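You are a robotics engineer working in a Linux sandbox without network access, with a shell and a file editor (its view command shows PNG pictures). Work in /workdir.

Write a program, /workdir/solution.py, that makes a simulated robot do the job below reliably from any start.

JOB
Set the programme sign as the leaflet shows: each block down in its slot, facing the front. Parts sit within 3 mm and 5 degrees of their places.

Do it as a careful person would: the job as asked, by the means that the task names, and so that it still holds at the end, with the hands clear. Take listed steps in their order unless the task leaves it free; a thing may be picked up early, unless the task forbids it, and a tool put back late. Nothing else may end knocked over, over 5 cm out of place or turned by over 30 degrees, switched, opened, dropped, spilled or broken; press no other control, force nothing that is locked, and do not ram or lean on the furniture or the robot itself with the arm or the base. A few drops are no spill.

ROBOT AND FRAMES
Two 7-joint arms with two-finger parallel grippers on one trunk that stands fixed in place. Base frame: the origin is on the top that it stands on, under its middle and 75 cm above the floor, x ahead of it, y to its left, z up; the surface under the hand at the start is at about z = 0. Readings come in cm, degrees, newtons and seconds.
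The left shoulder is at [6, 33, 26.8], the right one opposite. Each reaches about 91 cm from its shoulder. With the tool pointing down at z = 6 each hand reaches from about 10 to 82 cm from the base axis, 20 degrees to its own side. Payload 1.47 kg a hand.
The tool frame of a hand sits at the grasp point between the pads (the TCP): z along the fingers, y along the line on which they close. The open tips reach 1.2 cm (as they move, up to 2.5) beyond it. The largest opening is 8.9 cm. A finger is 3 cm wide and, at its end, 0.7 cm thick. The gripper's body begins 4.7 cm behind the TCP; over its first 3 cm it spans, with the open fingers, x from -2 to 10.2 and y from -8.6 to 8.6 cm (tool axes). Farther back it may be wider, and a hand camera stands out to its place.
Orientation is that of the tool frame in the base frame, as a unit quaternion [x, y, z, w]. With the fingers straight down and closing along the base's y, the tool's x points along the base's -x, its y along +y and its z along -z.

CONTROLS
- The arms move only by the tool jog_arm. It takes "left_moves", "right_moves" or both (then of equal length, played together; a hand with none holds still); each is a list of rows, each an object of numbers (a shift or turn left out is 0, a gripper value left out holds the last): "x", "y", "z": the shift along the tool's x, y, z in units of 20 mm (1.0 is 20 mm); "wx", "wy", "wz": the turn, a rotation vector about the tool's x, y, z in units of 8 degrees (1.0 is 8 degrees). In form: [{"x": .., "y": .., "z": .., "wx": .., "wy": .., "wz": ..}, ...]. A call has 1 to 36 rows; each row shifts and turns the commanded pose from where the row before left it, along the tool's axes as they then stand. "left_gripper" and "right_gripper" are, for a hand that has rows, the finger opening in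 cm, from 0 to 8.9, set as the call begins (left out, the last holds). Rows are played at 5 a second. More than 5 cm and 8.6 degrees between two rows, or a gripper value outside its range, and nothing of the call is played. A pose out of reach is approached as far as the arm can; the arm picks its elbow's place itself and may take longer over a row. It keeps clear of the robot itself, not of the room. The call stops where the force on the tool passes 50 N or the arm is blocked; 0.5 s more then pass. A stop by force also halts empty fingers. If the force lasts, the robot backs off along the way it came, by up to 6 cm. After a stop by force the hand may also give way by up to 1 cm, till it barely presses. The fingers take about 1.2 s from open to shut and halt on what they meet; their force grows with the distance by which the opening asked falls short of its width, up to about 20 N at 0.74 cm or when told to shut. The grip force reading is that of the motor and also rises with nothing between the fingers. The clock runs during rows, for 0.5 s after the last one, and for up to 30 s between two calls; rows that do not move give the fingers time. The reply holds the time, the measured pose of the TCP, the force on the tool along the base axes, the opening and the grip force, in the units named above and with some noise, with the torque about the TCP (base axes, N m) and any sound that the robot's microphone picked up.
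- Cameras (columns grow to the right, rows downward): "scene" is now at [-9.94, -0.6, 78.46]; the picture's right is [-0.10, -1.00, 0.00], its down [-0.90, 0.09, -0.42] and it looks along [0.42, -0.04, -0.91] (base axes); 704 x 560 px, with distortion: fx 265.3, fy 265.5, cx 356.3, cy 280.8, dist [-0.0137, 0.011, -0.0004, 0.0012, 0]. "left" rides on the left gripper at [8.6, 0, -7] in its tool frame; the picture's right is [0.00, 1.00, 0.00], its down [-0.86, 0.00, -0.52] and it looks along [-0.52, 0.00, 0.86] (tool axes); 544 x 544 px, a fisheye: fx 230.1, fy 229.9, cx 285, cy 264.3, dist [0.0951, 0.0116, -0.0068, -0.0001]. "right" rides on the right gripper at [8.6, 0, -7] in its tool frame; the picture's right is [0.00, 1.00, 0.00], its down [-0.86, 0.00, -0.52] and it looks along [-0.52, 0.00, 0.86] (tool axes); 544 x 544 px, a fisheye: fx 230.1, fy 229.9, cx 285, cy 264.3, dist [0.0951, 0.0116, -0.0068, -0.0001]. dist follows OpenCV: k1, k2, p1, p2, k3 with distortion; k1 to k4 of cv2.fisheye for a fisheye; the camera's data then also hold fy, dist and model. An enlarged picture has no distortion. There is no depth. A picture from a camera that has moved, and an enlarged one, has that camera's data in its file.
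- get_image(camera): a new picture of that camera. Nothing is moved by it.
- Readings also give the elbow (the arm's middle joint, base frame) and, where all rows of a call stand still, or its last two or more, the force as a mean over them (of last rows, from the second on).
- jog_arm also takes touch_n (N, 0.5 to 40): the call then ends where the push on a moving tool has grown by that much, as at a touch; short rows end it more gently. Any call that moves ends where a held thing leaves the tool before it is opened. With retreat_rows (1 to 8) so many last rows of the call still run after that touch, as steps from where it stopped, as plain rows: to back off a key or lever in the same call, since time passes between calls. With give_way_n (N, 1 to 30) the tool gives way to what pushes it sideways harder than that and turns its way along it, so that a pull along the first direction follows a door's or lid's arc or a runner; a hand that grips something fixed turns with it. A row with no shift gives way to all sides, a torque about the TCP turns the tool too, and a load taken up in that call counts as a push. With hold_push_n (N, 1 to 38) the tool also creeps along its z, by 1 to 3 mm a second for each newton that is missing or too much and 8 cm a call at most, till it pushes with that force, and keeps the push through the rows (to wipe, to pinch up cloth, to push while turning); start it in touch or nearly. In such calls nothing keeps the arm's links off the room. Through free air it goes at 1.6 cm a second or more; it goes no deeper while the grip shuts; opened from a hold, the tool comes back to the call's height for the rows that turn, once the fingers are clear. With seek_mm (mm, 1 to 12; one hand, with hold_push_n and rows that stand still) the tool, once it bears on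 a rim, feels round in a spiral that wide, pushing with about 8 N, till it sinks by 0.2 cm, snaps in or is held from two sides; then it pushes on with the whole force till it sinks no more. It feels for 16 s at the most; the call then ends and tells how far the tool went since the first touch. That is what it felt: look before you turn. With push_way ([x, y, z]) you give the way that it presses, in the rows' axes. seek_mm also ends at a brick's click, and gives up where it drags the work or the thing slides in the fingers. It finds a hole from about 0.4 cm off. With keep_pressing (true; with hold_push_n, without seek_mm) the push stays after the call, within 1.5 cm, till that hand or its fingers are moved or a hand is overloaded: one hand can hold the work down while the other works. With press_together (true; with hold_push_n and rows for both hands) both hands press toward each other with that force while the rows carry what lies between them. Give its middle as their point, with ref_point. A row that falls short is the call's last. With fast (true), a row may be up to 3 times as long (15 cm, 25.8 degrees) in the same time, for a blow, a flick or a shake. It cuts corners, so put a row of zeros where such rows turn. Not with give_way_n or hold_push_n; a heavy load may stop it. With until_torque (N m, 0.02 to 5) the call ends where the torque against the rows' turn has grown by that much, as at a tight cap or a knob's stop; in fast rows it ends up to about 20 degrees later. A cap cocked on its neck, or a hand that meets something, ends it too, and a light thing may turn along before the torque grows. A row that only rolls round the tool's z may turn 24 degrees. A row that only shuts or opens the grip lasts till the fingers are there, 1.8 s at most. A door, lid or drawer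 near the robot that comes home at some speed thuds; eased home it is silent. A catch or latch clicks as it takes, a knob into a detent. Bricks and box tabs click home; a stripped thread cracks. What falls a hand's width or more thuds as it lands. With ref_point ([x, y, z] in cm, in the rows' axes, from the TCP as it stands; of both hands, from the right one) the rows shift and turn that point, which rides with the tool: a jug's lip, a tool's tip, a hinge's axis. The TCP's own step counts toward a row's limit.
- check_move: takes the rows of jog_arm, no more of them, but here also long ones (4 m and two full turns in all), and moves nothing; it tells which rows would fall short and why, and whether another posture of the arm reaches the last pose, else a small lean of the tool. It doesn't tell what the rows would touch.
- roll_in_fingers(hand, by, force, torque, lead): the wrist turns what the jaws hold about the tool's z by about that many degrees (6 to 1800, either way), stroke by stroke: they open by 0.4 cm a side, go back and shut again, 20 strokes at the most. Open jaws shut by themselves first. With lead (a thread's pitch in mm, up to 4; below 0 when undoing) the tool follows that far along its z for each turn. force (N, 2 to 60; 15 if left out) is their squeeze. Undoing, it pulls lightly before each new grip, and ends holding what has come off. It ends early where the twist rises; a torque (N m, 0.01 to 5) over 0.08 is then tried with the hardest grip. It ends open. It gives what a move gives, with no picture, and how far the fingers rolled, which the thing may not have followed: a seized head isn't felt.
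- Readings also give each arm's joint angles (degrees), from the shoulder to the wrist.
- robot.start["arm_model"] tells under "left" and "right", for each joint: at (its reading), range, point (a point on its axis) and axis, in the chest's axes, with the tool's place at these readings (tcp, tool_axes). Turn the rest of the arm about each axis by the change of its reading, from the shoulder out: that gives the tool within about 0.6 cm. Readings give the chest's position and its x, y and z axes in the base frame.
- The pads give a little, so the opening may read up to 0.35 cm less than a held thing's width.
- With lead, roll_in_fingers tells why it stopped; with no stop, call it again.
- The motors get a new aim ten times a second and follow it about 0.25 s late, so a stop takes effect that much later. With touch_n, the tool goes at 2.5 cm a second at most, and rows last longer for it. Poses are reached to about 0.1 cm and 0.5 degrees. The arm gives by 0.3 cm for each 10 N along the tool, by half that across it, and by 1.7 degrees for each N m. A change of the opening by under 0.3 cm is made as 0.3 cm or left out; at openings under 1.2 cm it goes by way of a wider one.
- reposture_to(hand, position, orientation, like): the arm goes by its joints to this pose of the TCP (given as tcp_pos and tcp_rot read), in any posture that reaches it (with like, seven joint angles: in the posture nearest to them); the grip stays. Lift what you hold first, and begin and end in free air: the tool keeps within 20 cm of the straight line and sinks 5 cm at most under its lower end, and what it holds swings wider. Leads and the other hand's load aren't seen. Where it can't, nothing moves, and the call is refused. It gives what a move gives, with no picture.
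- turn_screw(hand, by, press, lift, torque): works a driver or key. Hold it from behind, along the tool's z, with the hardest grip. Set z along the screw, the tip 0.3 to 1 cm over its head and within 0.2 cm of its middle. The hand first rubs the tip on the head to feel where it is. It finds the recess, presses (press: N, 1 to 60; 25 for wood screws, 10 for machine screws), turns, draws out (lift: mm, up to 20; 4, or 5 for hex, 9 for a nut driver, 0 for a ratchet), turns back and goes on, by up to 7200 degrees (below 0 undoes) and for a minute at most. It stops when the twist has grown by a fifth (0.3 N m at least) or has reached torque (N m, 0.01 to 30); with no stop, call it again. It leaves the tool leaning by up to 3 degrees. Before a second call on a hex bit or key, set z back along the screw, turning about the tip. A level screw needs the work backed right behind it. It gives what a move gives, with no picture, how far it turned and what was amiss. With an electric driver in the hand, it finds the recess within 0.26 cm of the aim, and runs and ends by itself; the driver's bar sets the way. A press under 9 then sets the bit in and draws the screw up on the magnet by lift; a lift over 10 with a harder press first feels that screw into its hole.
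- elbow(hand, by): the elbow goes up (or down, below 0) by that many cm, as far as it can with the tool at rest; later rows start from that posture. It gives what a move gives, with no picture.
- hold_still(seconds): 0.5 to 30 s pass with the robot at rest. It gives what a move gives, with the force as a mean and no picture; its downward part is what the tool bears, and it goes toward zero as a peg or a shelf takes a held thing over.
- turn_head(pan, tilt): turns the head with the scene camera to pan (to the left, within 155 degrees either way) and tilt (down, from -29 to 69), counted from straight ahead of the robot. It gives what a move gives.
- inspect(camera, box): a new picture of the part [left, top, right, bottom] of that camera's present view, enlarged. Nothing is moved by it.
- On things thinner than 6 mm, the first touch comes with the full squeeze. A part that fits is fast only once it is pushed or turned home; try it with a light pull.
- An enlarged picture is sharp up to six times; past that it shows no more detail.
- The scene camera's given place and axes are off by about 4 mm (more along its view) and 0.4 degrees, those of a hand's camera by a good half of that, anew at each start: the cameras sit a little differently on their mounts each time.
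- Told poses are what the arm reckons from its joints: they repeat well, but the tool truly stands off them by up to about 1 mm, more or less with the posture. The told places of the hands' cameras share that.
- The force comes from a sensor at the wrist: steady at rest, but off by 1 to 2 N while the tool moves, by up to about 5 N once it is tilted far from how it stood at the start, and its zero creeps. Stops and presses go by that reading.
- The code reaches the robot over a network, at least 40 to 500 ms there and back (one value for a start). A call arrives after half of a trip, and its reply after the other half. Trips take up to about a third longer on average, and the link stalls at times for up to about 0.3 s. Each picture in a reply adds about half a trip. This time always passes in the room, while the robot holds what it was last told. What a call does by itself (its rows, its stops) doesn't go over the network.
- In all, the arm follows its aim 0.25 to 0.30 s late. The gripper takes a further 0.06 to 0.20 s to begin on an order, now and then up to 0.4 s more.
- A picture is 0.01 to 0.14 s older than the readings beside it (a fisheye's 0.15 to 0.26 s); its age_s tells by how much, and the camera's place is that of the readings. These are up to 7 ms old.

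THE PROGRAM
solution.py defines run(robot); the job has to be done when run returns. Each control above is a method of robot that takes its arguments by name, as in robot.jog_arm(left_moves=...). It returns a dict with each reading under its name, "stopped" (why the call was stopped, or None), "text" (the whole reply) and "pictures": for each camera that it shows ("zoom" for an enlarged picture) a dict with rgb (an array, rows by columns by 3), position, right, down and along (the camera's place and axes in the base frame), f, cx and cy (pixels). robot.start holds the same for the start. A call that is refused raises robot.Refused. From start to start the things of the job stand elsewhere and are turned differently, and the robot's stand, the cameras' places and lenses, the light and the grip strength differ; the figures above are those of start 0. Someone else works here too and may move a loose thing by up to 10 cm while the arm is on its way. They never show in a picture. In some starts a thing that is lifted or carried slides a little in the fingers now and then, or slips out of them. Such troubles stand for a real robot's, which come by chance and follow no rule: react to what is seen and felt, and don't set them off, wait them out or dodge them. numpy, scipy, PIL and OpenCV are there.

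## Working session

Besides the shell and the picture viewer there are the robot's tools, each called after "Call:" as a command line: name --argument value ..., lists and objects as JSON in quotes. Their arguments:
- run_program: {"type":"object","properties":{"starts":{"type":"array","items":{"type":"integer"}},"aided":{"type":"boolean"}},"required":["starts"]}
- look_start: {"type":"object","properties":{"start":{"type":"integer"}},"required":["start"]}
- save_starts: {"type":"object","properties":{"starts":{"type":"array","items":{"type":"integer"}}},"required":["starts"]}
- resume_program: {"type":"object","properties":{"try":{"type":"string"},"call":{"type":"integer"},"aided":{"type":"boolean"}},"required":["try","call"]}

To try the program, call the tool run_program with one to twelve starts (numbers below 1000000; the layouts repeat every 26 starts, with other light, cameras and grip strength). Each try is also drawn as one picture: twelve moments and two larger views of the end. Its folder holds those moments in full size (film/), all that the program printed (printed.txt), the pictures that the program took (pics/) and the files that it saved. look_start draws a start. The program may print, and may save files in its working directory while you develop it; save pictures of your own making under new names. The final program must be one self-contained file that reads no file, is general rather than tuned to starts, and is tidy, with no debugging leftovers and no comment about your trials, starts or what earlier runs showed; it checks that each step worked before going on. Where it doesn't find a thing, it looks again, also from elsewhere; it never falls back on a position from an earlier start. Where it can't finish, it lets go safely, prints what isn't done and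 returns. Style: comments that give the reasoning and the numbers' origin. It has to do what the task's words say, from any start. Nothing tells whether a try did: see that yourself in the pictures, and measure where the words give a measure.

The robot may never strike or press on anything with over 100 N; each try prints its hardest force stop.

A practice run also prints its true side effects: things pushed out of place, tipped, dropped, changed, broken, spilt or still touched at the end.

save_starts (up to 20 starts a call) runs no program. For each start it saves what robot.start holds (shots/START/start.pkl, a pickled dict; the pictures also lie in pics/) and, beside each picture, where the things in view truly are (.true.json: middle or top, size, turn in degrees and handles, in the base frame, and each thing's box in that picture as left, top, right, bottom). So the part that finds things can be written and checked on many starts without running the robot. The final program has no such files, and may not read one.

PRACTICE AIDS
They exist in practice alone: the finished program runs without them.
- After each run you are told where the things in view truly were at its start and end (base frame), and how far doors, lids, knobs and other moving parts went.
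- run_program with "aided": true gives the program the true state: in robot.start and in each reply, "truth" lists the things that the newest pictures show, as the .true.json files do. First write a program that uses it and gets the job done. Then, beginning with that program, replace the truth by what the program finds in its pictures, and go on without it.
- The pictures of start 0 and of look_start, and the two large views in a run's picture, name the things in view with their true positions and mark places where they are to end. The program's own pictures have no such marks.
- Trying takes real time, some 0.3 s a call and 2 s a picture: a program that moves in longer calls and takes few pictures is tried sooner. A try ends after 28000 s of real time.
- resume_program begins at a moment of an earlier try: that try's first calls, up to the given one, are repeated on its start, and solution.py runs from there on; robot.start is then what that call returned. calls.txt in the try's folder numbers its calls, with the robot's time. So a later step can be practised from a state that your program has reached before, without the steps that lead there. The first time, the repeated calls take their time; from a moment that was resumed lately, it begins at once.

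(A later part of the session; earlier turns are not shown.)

```bash
cd /workdir; cat dev/t3.py; cat dev/t5.py; cat dev/t4.py; cat solution.py | tail -80; nproc; python3 -c "import cv2, scipy, numpy; print(cv2.__version__, scipy.__version__, numpy.__version__)"
```

```text
import sys; sys.path.insert(0,'dev')
from base import *
from scipy.optimize import least_squares
from scipy.ndimage import gaussian_filter1d
np.set_printoptions(precision=3,suppress=True,linewidth=150)
log=pickle.load(open('runs/007_start1/log.pkl','rb'))
Z=[r['pictures']['zoom'] for t,r in log if t=='zoom']
F=[r['pictures']['left'] for t,r in log if t=='img']
def segs(g):
    h1,pitch,w,d,v1,v2,vf,L,W=g; h2=6.8
    S=[]
    for v,z in ((v1,h1),(v2,h2)):
        for i in range(10):
            u=(i-4.5)*pitch
            for s in (-1,1):
                S.append(([u-w*.35,v+s*d/2,z],[u+w*.35,v+s*d/2,z],[0,s,0],1))
                S.append(([u+s*w/2,v-d*.3,z],[u+s*w/2,v+d*.3,z],[s,0,0],1))
            for vv,s in (((-W,-1),) if z==h1 else ((vf,-1),(W,1))):
                S.append(([u-1,vv,z],[u+1,vv,z],[0,s,0],0))
        for s in (-1,1):
            S.append(([s*L,v-1.5,z],[s*L,v+1.5,z],[s,0,0],0))
    return [np.array([s[k] for s in S],float) for k in range(4)]
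def world(p,P):
    return P@Rot.from_euler('z',p[2],degrees=True).as_matrix().T+[p[0],p[1],0]
def corr(pic,e,dv=np.zeros(3)):
    M=np.array([pic['right'],pic['down'],pic['along']]); q=dict(pic)
    q['position']=pic['position']+e[:3]@M+dv
    q['right'],q['down'],q['along']=Rot.from_rotvec(np.radians(e[3:])).as_matrix()@M
    return q
def measure(pic,A,B,O,pol,w):
    C=pic['position']; n=np.cross(A-C,B-C); n/=np.linalg.norm(n,axis=1)[:,None]
    n*=np.sign((n*O).sum(1))[:,None]
    o=np.linspace(-w,w,41); s=np.linspace(0,1,12)
    P=A[:,None,None]+s[None,:,None,None]*(B-A)[:,None,None]+o[None,None,:,None]*n[:,None,None]
    px=project(pic,P).astype(np.float32)
    im=np.log(pic['rgb'].astype(np.float32)+8)
    ok=((px>2)&(px<541)).all((1,2,3))
    if pic.get('model')=='fisheye': ok&=(np.hypot(px[...,0]-285,px[...,1]-264)<265).all((1,2))
    v=cv2.remap(im,px[...,0].reshape(-1,41),px[...,1].reshape(-1,41),cv2.INTER_LINEAR).reshape(len(A),12,41,3).mean(1)
    v=np.exp(v)
    g=gaussian_filter1d(v,0.03/(o[1]-o[0]),axis=1,order=1)/(o[1]-o[0])/v.mean((1,2))[:,None,None]
    sc=np.where(pol[:,None]>0,g[...,0],np.linalg.norm(g,axis=2))
    k=np.clip(sc.argmax(1),1,39); i=np.arange(len(A))
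    a,b,c=sc[i,k-1],sc[i,k],sc[i,k+1]
    ok&=(b>=a)&(b>=c)&(b>1.5)
    off=o[k]+(o[1]-o[0])*0.5*(a-c)/(a-2*b+c-1e-9)
    Mid=(A+B)/2
    # hidden by upper step
    ray=Mid+off[:,None]*n-C
    M=np.array([pic['right'],pic['down'],pic['along']])
    return ok,ray@M.T,b
g=np.array([2.8,3.05,2.75,1.35,-2.8,3.25,1.0,16,5.5]); p=np.array([23.5,.6,-99.]); e=np.zeros(6)
for pics in (Z,F,Z+F):
  dv=np.zeros((7,3))
  for w in (.5,.35,.25,.2,.2):
    obs=[]
    A,B,O,pol=segs(g)
    for j,pic in enumerate(pics):
        q=corr(pic,e,dv[j%7]); obs.append(measure(q,world(p,A),world(p,B),world([0,0,p[2]],O),pol,w))
    def res(x):
        gg,pp,ee,d=x[:9],x[9:12],x[12:18],x[18:].reshape(7,3); A,B,O,pol=segs(gg); A,B=world(pp,A),world(pp,B); r=[]
        for j,(pic,(ok,ray,b)) in enumerate(zip(pics,obs)):
            q=corr(pic,ee,d[j%7]); C=q['position']; M=np.array([q['right'],q['down'],q['along']])
            n=np.cross(A-C,B-C); n/=np.linalg.norm(n,axis=1)[:,None]
            r.append(((ray@M)*n).sum(1)[ok])
        return np.concatenate(r+[d.ravel()*.3])
    s=least_squares(res,np.r_[g,p,e,dv.ravel()],loss='cauchy',f_scale=.03 if w<.3 else .1)
    g,p,e,dv=s.x[:9],s.x[9:12],s.x[12:18],s.x[18:].reshape(7,3)
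  print(len(s.fun),np.median(abs(s.fun)),g,p,e); print(dv.T)
import sys; sys.path.insert(0,'dev')
from base import *
def white(rgb):
    p=rgb[::3,::3].reshape(-1,3).astype(float); p=p[(p.min(1)>30)&(p.max(1)<250)]
    c=np.log(p)-np.log(p).mean(1,keepdims=True); m=np.zeros(3); w0=p.min(1)**2
    for bw in (.2,.15,.1,.07,.05,.05):
        w=w0*np.exp(-((c-m)**2).sum(1)/(2*bw*bw)); m=w@c/w.sum()
    return np.exp(m)
rows=[]
for s in (3,7,15,16,18,23,35,46):
    log=pickle.load(open(f'runs/011_start{s}/log.pkl','rb'))
    pics=[(k,p) for t,r in log[1:] for k,p in r['pictures'].items()]
    W={}
    for k,p in pics:
        if k!='zoom': W.setdefault(k,[]).append(white(p['rgb']))
    print(s,{k:(np.round(np.mean(v,0),2).tolist(),np.round(np.ptp(v,axis=0).max(),2)) for k,v in W.items()})
    if s not in (7,15,16,46): continue
    out=[]
    idx=[i for i,(k,p) in enumerate(pics) if k=='left']
    for i,cam in ((2,'scene'),(0,'scene'),(idx[0],'left'),(idx[-1],'left')):
        im=cv2.GaussianBlur(pics[i][1]['rgb'].astype(np.float32),(0,0),.8)/W[cam][0]
        r,g,b=im.transpose(2,0,1); m=im.mean(2)+10
        blue=(b-(r+g)/2)/m; brown=((r-g)-.8*(g-b))/m
        v=np.clip(im*1.2,0,255)*.6
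        v[blue>.1]=(0,160,160); v[blue>.16]=(0,0,255); v[blue>.3]=(100,100,255); v[(brown>.03)&(r-b>.1*m)]=(160,100,0); v[(brown>.08)&(r-b>.1*m)]=(255,0,0)
        v=v[:,:,::-1].astype(np.uint8)
        if i==0: v=v[60:420,130:580]
        out.append(cv2.resize(v,(400,340) if cam=='scene' else (340,340),interpolation=cv2.INTER_AREA))
    rows.append(np.hstack(out))
cv2.imwrite('dev/a.png',np.vstack(rows))
import sys; sys.path.insert(0,'dev')
from base import *
from scipy.optimize import least_squares
np.set_printoptions(precision=2,suppress=True)
log=pickle.load(open('runs/005_start1/log.pkl','rb'))
z=[r['pictures']['zoom'] for t,r in log if t=='zoom'][0]
px=np.array([[131,396],[588,412],[657,48],[102,34]])
def model(p,uv):
    x,y,yaw,lean,W,H=p; a=np.radians(yaw); l=np.radians(lean)
    u=np.array([np.cos(a),np.sin(a),0]); v=np.array([-np.sin(a),np.cos(a),0])*np.sin(l)+[0,0,np.cos(l)]
    return np.array([x,y,.2])+uv[:,:1]*u+uv[:,1:]*v
def f(p): return (project(z,model(p,np.array([[-1,0],[1,0],[1,1],[-1,1]])*[p[4]/2,p[5]]))-px).ravel()
s=least_squares(f,[42,0,-90,30,36,28]); print(s.x,s.fun); p=s.x
print(model(p,np.array([[-1,0],[1,0],[1,1],[-1,1]])*[p[4]/2,p[5]]))
U,V=np.meshgrid(np.arange(-21,21,1/25),np.arange(31,-1,-1/25))
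m=project(z,model(p,np.c_[U.ravel(),V.ravel()])).reshape(*U.shape,2).astype(np.float32)
im=cv2.remap(z['rgb'],m[...,0],m[...,1],cv2.INTER_CUBIC)[:,:,::-1].copy()
for k in range(0,31):
    y=int((31-k)*25); cv2.line(im,(0,y),(20,y),(0,255,0),1); cv2.putText(im,str(k),(22,y+4),0,.4,(0,255,0))
for k in range(-20,21):
    xx=int((k+21)*25); cv2.line(im,(xx,0),(xx,10),(0,255,0),1); cv2.putText(im,str(k),(xx-8,22),0,.3,(0,255,0))
cv2.imwrite('dev/a.png',im)
        try:
            self.keep(self.robot.reposture_to(hand=h, position=[float(v) for v in p], orientation=[float(v) for v in Rot.from_matrix(R).as_quat()], **kw), 'repo')
            self.say(h, 'repo'); return True
        except self.robot.Refused as e:
            print('refused', e); return False
    def check(self, h, poses):
        p0, R0 = pose(self.r, h); rows = []
        for p, R in poses:
            p = np.array(p, float)
            rows += rows_to(p0, R0, p, R, 1000, 1000); p0, R0 = p, R
        return self.robot.check_move(**{h + '_moves': rows})
    def img(self, cam):
        self.last = self.keep(self.robot.get_image(camera=cam), 'img')['pictures'][cam]
        return self.last
    def zoom(self, cam, box):
        return self.keep(self.robot.inspect(camera=cam, box=[int(v) for v in box]), 'zoom')['pictures']['zoom']
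    def handcam(self, h):
        st = self.robot.start; pic = dict(st['pictures'][h]); p0, R0 = pose(st, h); p, R = pose(self.r, h)
        D = R @ R0.T
        pic['position'] = D @ (pic['position'] - p0) + p
        for k in ('right', 'down', 'along'): pic[k] = D @ pic[k]
        return pic
    def zoom_at(self, cam, P, w):
        pic = self.robot.start['pictures']['scene'] if cam == 'scene' else self.handcam(cam)
        c = project(pic, P); k = .8 if cam == 'scene' else 1
        return self.zoom(cam, [c[0] - w, c[1] - w * k, c[0] + w, c[1] + w * k])
    def park(self, hands=('left', 'right')):
        for h in hands:
            q = [75, -45, -70, 120, -40, 85, 0]
            self.repo(h, *Chain(self.robot.start, h).fk(q)[:2], q)
    def save(self):
        pickle.dump(self.log, open('log.pkl', 'wb'))

def short(t):
    import re
    if 'every row' in t: return 'OK'
    m = re.search(r'short by ([\d.]+) cm and ([\d.]+)', t)
    j = re.search(r'joint ([\d, ]+) at', t)
    return ('B' if 'body' in t else 'A' if 'other arm' in t else 'J' + j.group(1).replace(', ', '') + ':' if j else 'S' if 'stretched' in t else '?') + m.group(1) + ('*' if 'another posture' in t else '')

def natural(ch, h, p, R):
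    s = 1 if h == 'left' else -1
    az = np.degrees(np.arctan2(p[1] - s * 33, p[0] - 6))
    yaw = np.degrees(np.arctan2(R[1, 0], R[0, 0]))
    return ch.ik(np.array(p, float), R, [-s * az, -20, 0, 130, 0, 60, ((yaw - az + 180) % 360 - 180) * s])[0]

def run(robot):
    x = X(robot)
    ch = {h: Chain(robot.start, h) for h in ('left', 'right')}
    q = [75, -45, -68, 112, -41, 92, 0]
    def park(h): x.repo(h, *ch[h].fk(q)[:2], q)
    park('left'); park('right')
    x.img('scene')
    T = x.truth; S = T[0]; c = np.array(S['centre']); c[2] = 0
    B = {h: [t for t in T if 'block' in t['name'] and s * (t['centre'][1] - c[1]) > 0] for h, s in (('left', 1), ('right', -1))}
    k = robot.start['pictures']['scene']['f'] / 300
    for h in B:
        P = np.array([t['centre'] for t in B[h]]); x.zoom_at('scene', (P.min(0) + P.max(0)) / 2, 62 * k)
    x.zoom_at('scene', S['centre'], 85 * k)
    x.zoom_at('scene', [51, c[1], 14], 115 * k)
    for h in B:
        x.go(h, *pose(x.r, h), settle=4, **{h + '_gripper': 2.4})
        for d in (0, 90, 180, 270):
            R = tool(S['yaw'] + d); p = c + [0, 0, 17] - 3 * R[:, 0]
            qq = natural(ch[h], h, p, R)
            if abs(qq[6]) < 168 and x.repo(h, p, R, qq):
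                x.keep(robot.hold_still(seconds=.5), 'hold')
                x.img(h)
        bs = [t for t in B[h] if np.hypot(t['centre'][0] - 6, abs(t['centre'][1]) - 33) > 20]
        bs.sort(key=lambda t: -abs(np.sin(np.radians(t['yaw'] + 90))))
        for t, d in zip((bs[0], bs[-1]), (0, 180)):
            R = tool(t['yaw'] + d); p = np.array(t['centre']); p[2] = 20
            if x.repo(h, p, R, natural(ch[h], h, p, R)):
                p[2] = 11
                x.go(h, p, R, settle=2)
                x.img(h); x.zoom_at(h, t['centre'], 60)
                p[2] = 22
                x.go(h, p, R)
        park(h)
    pickle.dump([('start', robot.start)] + x.log, open('log.pkl', 'wb'))
2
4.12.0 1.16.1 2.3.5
```

View /workdir/start0/pics/000_scene.png

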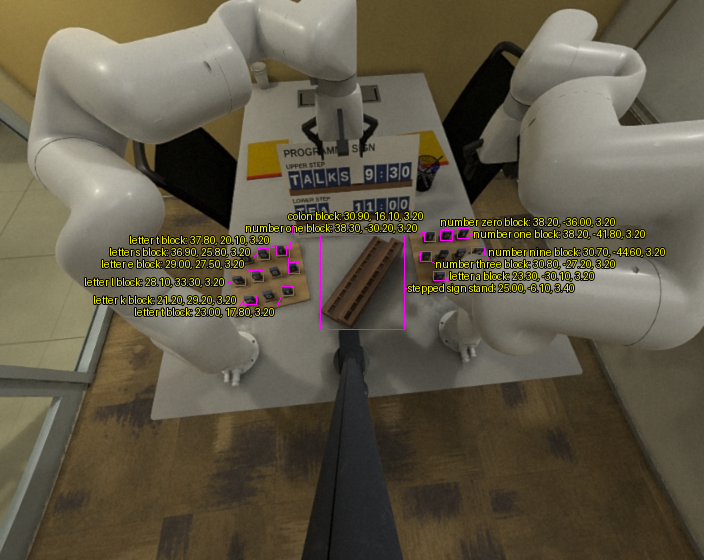

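```bash
cd /workdir; cat dev/mont.py; ls runs/011_start7/pics | head -30; python3 dev/mont.py dev/a.png 3 0.85 $(ls runs/011_start7/pics/*.png | sed -n '4,8p') $(ls runs/011_start18/pics/*.png | sed -n '5p'); python3 - <<'E'
import pickle
log=pickle.load(open('runs/011_start7/log.pkl','rb'))
print([t for t,r in log])
r=log[0][1]
print({k:v for k,v in r.items() if k not in('pictures','truth','arm_model','text')})
print(r['truth'][:2])
for t,r in log[:8]:
    for k,p in r['pictures'].items(): print(t,k,{a:(b if a!='rgb' else b.shape) for a,b in p.items()})
E
```

```text
import sys,cv2,numpy as np
out,cols=sys.argv[1],int(sys.argv[2]); sc=float(sys.argv[3])
ims=[cv2.imread(f) for f in sys.argv[4:]]
ims=[cv2.resize(i,None,fx=sc,fy=sc,interpolation=cv2.INTER_AREA if sc<1 else cv2.INTER_CUBIC) for i in ims]
H=max(i.shape[0] for i in ims);W=max(i.shape[1] for i in ims)
ims=[np.pad(i,((0,H-i.shape[0]),(0,W-i.shape[1]),(0,0))) for i in ims]
while len(ims)%cols: ims.append(np.zeros_like(ims[0]))
cv2.imwrite(out,np.vstack([np.hstack(ims[i:i+cols]) for i in range(0,len(ims),cols)]))
000_left.json
000_left.png
000_right.json
000_right.png
000_scene.json
000_scene.png
004_scene.json
004_scene.png
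005_zoom.json
005_zoom.png
006_zoom.json
006_zoom.png
007_zoom.json
007_zoom.png
008_zoom.json
008_zoom.png
013_left.json
013_left.png
017_left.json
017_left.png
020_left.json
020_left.png
024_left.json
024_left.png
028_left.json
028_left.png
029_zoom.json
029_zoom.png
034_left.json
034_left.png
['start', 'repo', 'repo', 'img', 'zoom', 'zoom', 'zoom', 'zoom', 'go', 'repo', 'hold', 'img', 'repo', 'hold', 'img', 'repo', 'hold', 'img', 'repo', 'hold', 'img', 'repo', 'go', 'img', 'zoom', 'go', 'repo', 'go', 'img', 'zoom', 'go', 'repo', 'go', 'repo', 'hold', 'img', 'repo', 'hold', 'img', 'repo', 'hold', 'img', 'repo', 'hold', 'img', 'repo', 'go', 'img', 'zoom', 'go', 'repo', 'go', 'img', 'zoom', 'go', 'repo']
{'stopped': None, 't': 0.0, 'left_tcp_pos': [40.65, 22.18, 30.55], 'left_tcp_rot': [-0.001, 1.0, 0.0, 0.0], 'left_wrist_force': [0.0, 0.0, 0.0], 'left_moment': [0.0, 0.0, 0.0], 'left_grip_width': 8.88, 'left_grasp_force': 0.1, 'left_joint angles': [37.1, -23.8, -16.3, 126.4, -6.7, 76.6, -156.3], 'left_elbow': [1.19, 38.49, 55.59], 'right_tcp_pos': [43.75, -15.03, 28.68], 'right_tcp_rot': [0.0, 1.0, 0.0, 0.0], 'right_wrist_force': [0.0, 0.0, 0.0], 'right_moment': [0.0, 0.0, 0.0], 'right_grip_width': 8.88, 'right_grasp_force': 0.1, 'right_joint angles': [83.3, -19.5, -50.5, 119.1, -15.5, 74.2, -141.3], 'right_elbow': [9.21, -40.0, 55.5], 'chest position': [0.0, -0.0, 26.82], 'chest axes': [[1.0, -0.0002, 0.0], [0.0002, 1.0, 0.0], [0.0, 0.0, 1.0]], 'head pan, tilt': [11.3, 65.5]}
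[{'name': 'stepped sign stand', 'centre': [20.9, 9.4, 3.4], 'size': [32.0, 11.0, 6.8], 'yaw': -90.0, 'tilt': 0, 'foot_top_z': [0.0, 6.8]}, {'name': 'letter t block', 'centre': [17.8, 34.0, 3.2], 'size': [2.6, 1.2, 4.6], 'yaw': -89.0, 'tilt': 0, 'foot_top_z': [0.9, 5.5]}]
start scene {'position': array([-10.05,   1.19,  78.44]), 'right': array([ 0.195 , -0.9808,  0.    ]), 'down': array([-0.8923, -0.1774, -0.4151]), 'along': array([ 0.4071,  0.0809, -0.9098]), 'f': 319.1, 'cx': 356.3, 'cy': 280.8, 'fy': 319.4, 'dist': array([-0.0137,  0.011 , -0.0004,  0.0012,  0.    ]), 'model': 'radial', 'age_s': 0.044, 'rgb': (560, 704, 3)}
start right {'position': array([ 35.21, -15.  ,  35.6 ]), 'right': array([9.e-04, 1.e+00, 3.e-04]), 'down': array([ 0.856 , -0.0009,  0.5171]), 'along': array([ 5.171e-01, -2.000e-04, -8.560e-01]), 'f': 230.1, 'cx': 285.0, 'cy': 264.3, 'fy': 229.9, 'dist': array([ 0.0951,  0.0116, -0.0068, -0.0001]), 'model': 'fisheye', 'age_s': 0.195, 'rgb': (544, 544, 3)}
start left {'position': array([32.05, 22.23, 37.52]), 'right': array([4.e-04, 1.e+00, 1.e-04]), 'down': array([ 8.555e-01, -4.000e-04,  5.177e-01]), 'along': array([ 5.177e-01, -1.000e-04, -8.556e-01]), 'f': 230.1, 'cx': 285.0, 'cy': 264.3, 'fy': 229.9, 'dist': array([ 0.0951,  0.0116, -0.0068, -0.0001]), 'model': 'fisheye', 'age_s': 0.212, 'rgb': (544, 544, 3)}
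img scene {'position': array([-10.05,   1.18,  78.44]), 'right': array([ 0.1952, -0.9808,  0.    ]), 'down': array([-0.8923, -0.1776, -0.4151]), 'along': array([ 0.4071,  0.081 , -0.9098]), 'f': 319.1, 'cx': 356.3, 'cy': 280.8, 'fy': 319.4, 'dist': array([-0.0137,  0.011 , -0.0004,  0.0012,  0.    ]), 'model': 'radial', 'age_s': 0.045, 'rgb': (560, 704, 3)}
zoom zoom {'position': array([-10.05,   1.18,  78.44]), 'right': array([ 0.1952, -0.9808,  0.    ]), 'down': array([-0.8923, -0.1776, -0.4151]), 'along': array([ 0.4071,  0.081 , -0.9098]), 'f': 1688.7, 'cx': 965.1, 'cy': 423.8, 'age_s': 0.029, 'rgb': (563, 704, 3)}
zoom zoom {'position': array([-10.05,   1.18,  78.44]), 'right': array([ 0.1952, -0.9808,  0.    ]), 'down': array([-0.8923, -0.1776, -0.4151]), 'along': array([ 0.4071,  0.081 , -0.9098]), 'f': 1697.6, 'cx': -232.3, 'cy': 176.3, 'age_s': 0.046, 'rgb': (563, 704, 3)}
zoom zoom {'position': array([-10.05,   1.18,  78.44]), 'right': array([ 0.1952, -0.9808,  0.    ]), 'down': array([-0.8923, -0.1776, -0.4151]), 'along': array([ 0.4071,  0.081 , -0.9098]), 'f': 1237.4, 'cx': 386.6, 'cy': 251.6, 'age_s': 0.054, 'rgb': (563, 704, 3)}
zoom zoom {'position': array([-10.05,   1.18,  78.44]), 'right': array([ 0.1952, -0.9808,  0.    ]), 'down': array([-0.8923, -0.1776, -0.4151]), 'along': array([ 0.4071,  0.081 , -0.9098]), 'f': 913.7, 'cx': 312.1, 'cy': 601.2, 'age_s': 0.038, 'rgb': (563, 704, 3)}
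```

View /workdir/dev/a.png

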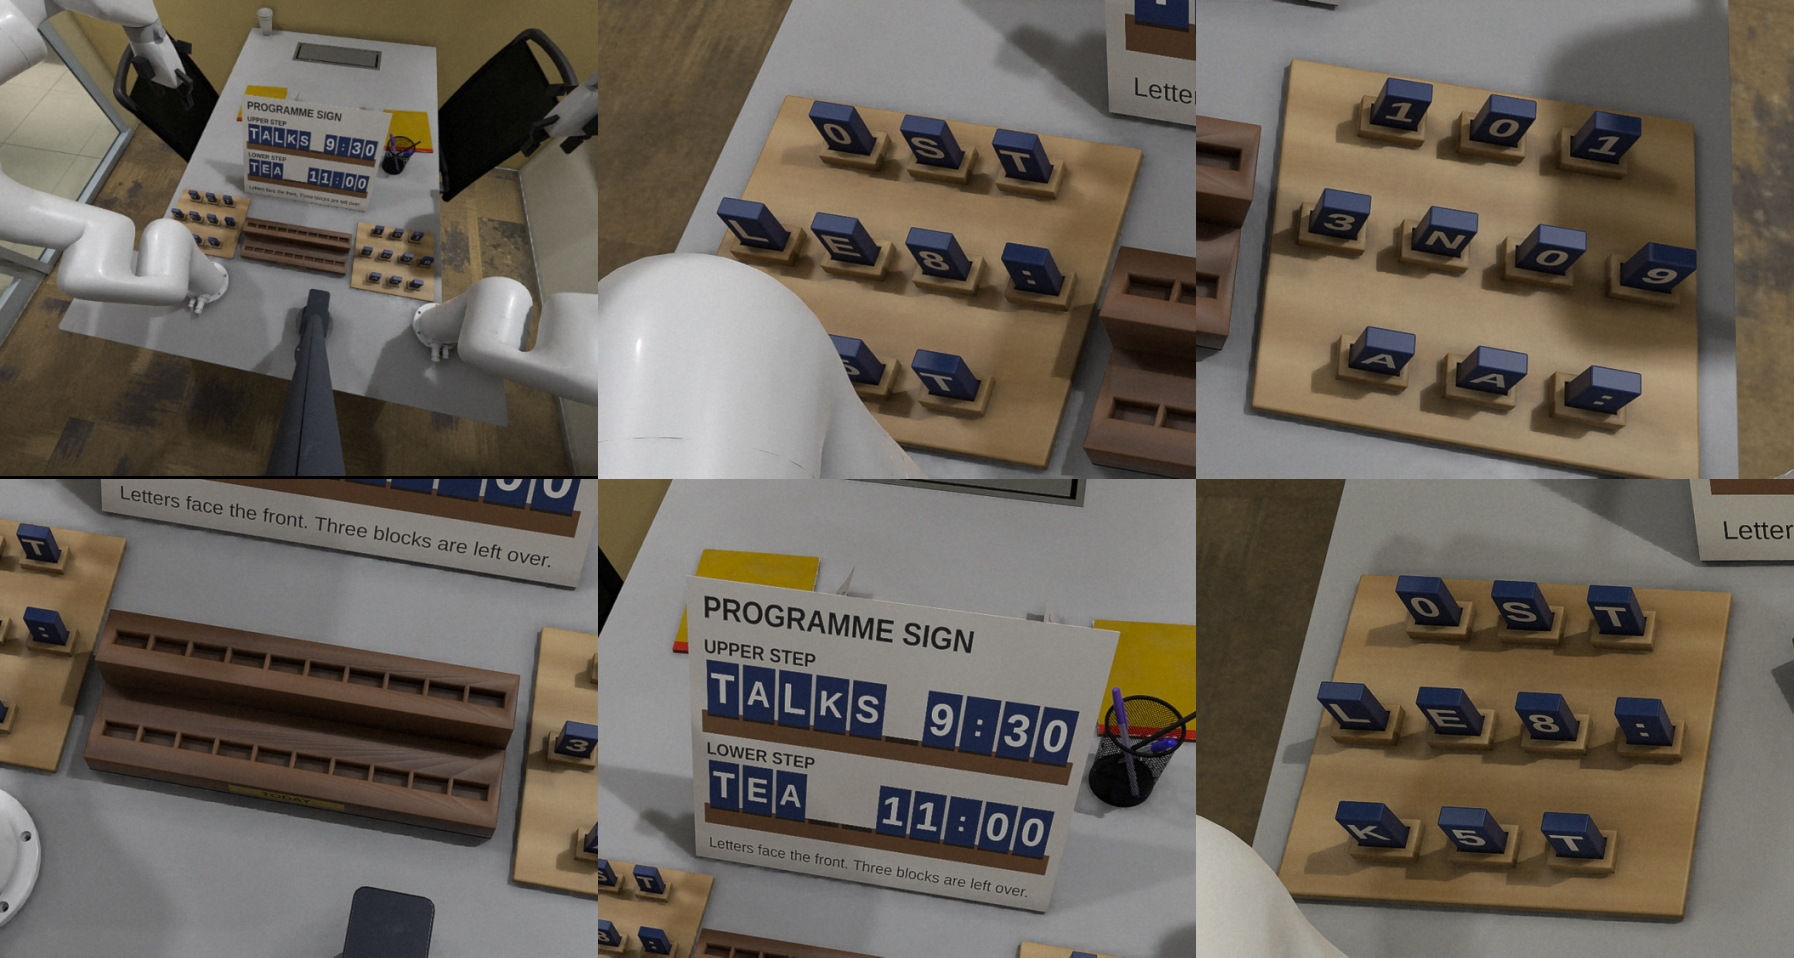

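```bash
cd /workdir; ls runs/008_start1/pics/*.png | xargs -n1 basename | tr '\n' ' '; python3 dev/mont.py dev/a.png 4 0.8 runs/011_start7/pics/0{13,17,20,28}_left.png runs/011_start7/pics/029_zoom.png $(ls runs/008_start1/pics/*.png | sed -n '4,10p')
```

```text
000_left.png 000_right.png 000_scene.png 007_left.png 008_zoom.png 012_zoom.png 018_left.png 019_zoom.png 023_zoom.png 026_left.png 030_left.png 031_zoom.png 035_zoom.png 041_left.png 042_zoom.png 047_zoom.png 050_left.png 054_left.png 055_zoom.png 059_zoom.png 065_left.png 066_zoom.png 070_zoom.png 073_left.png 077_left.png 078_zoom.png 082_zoom.png 088_left.png 089_zoom.png 094_zoom.png 097_left.png 101_zoom.png 
```

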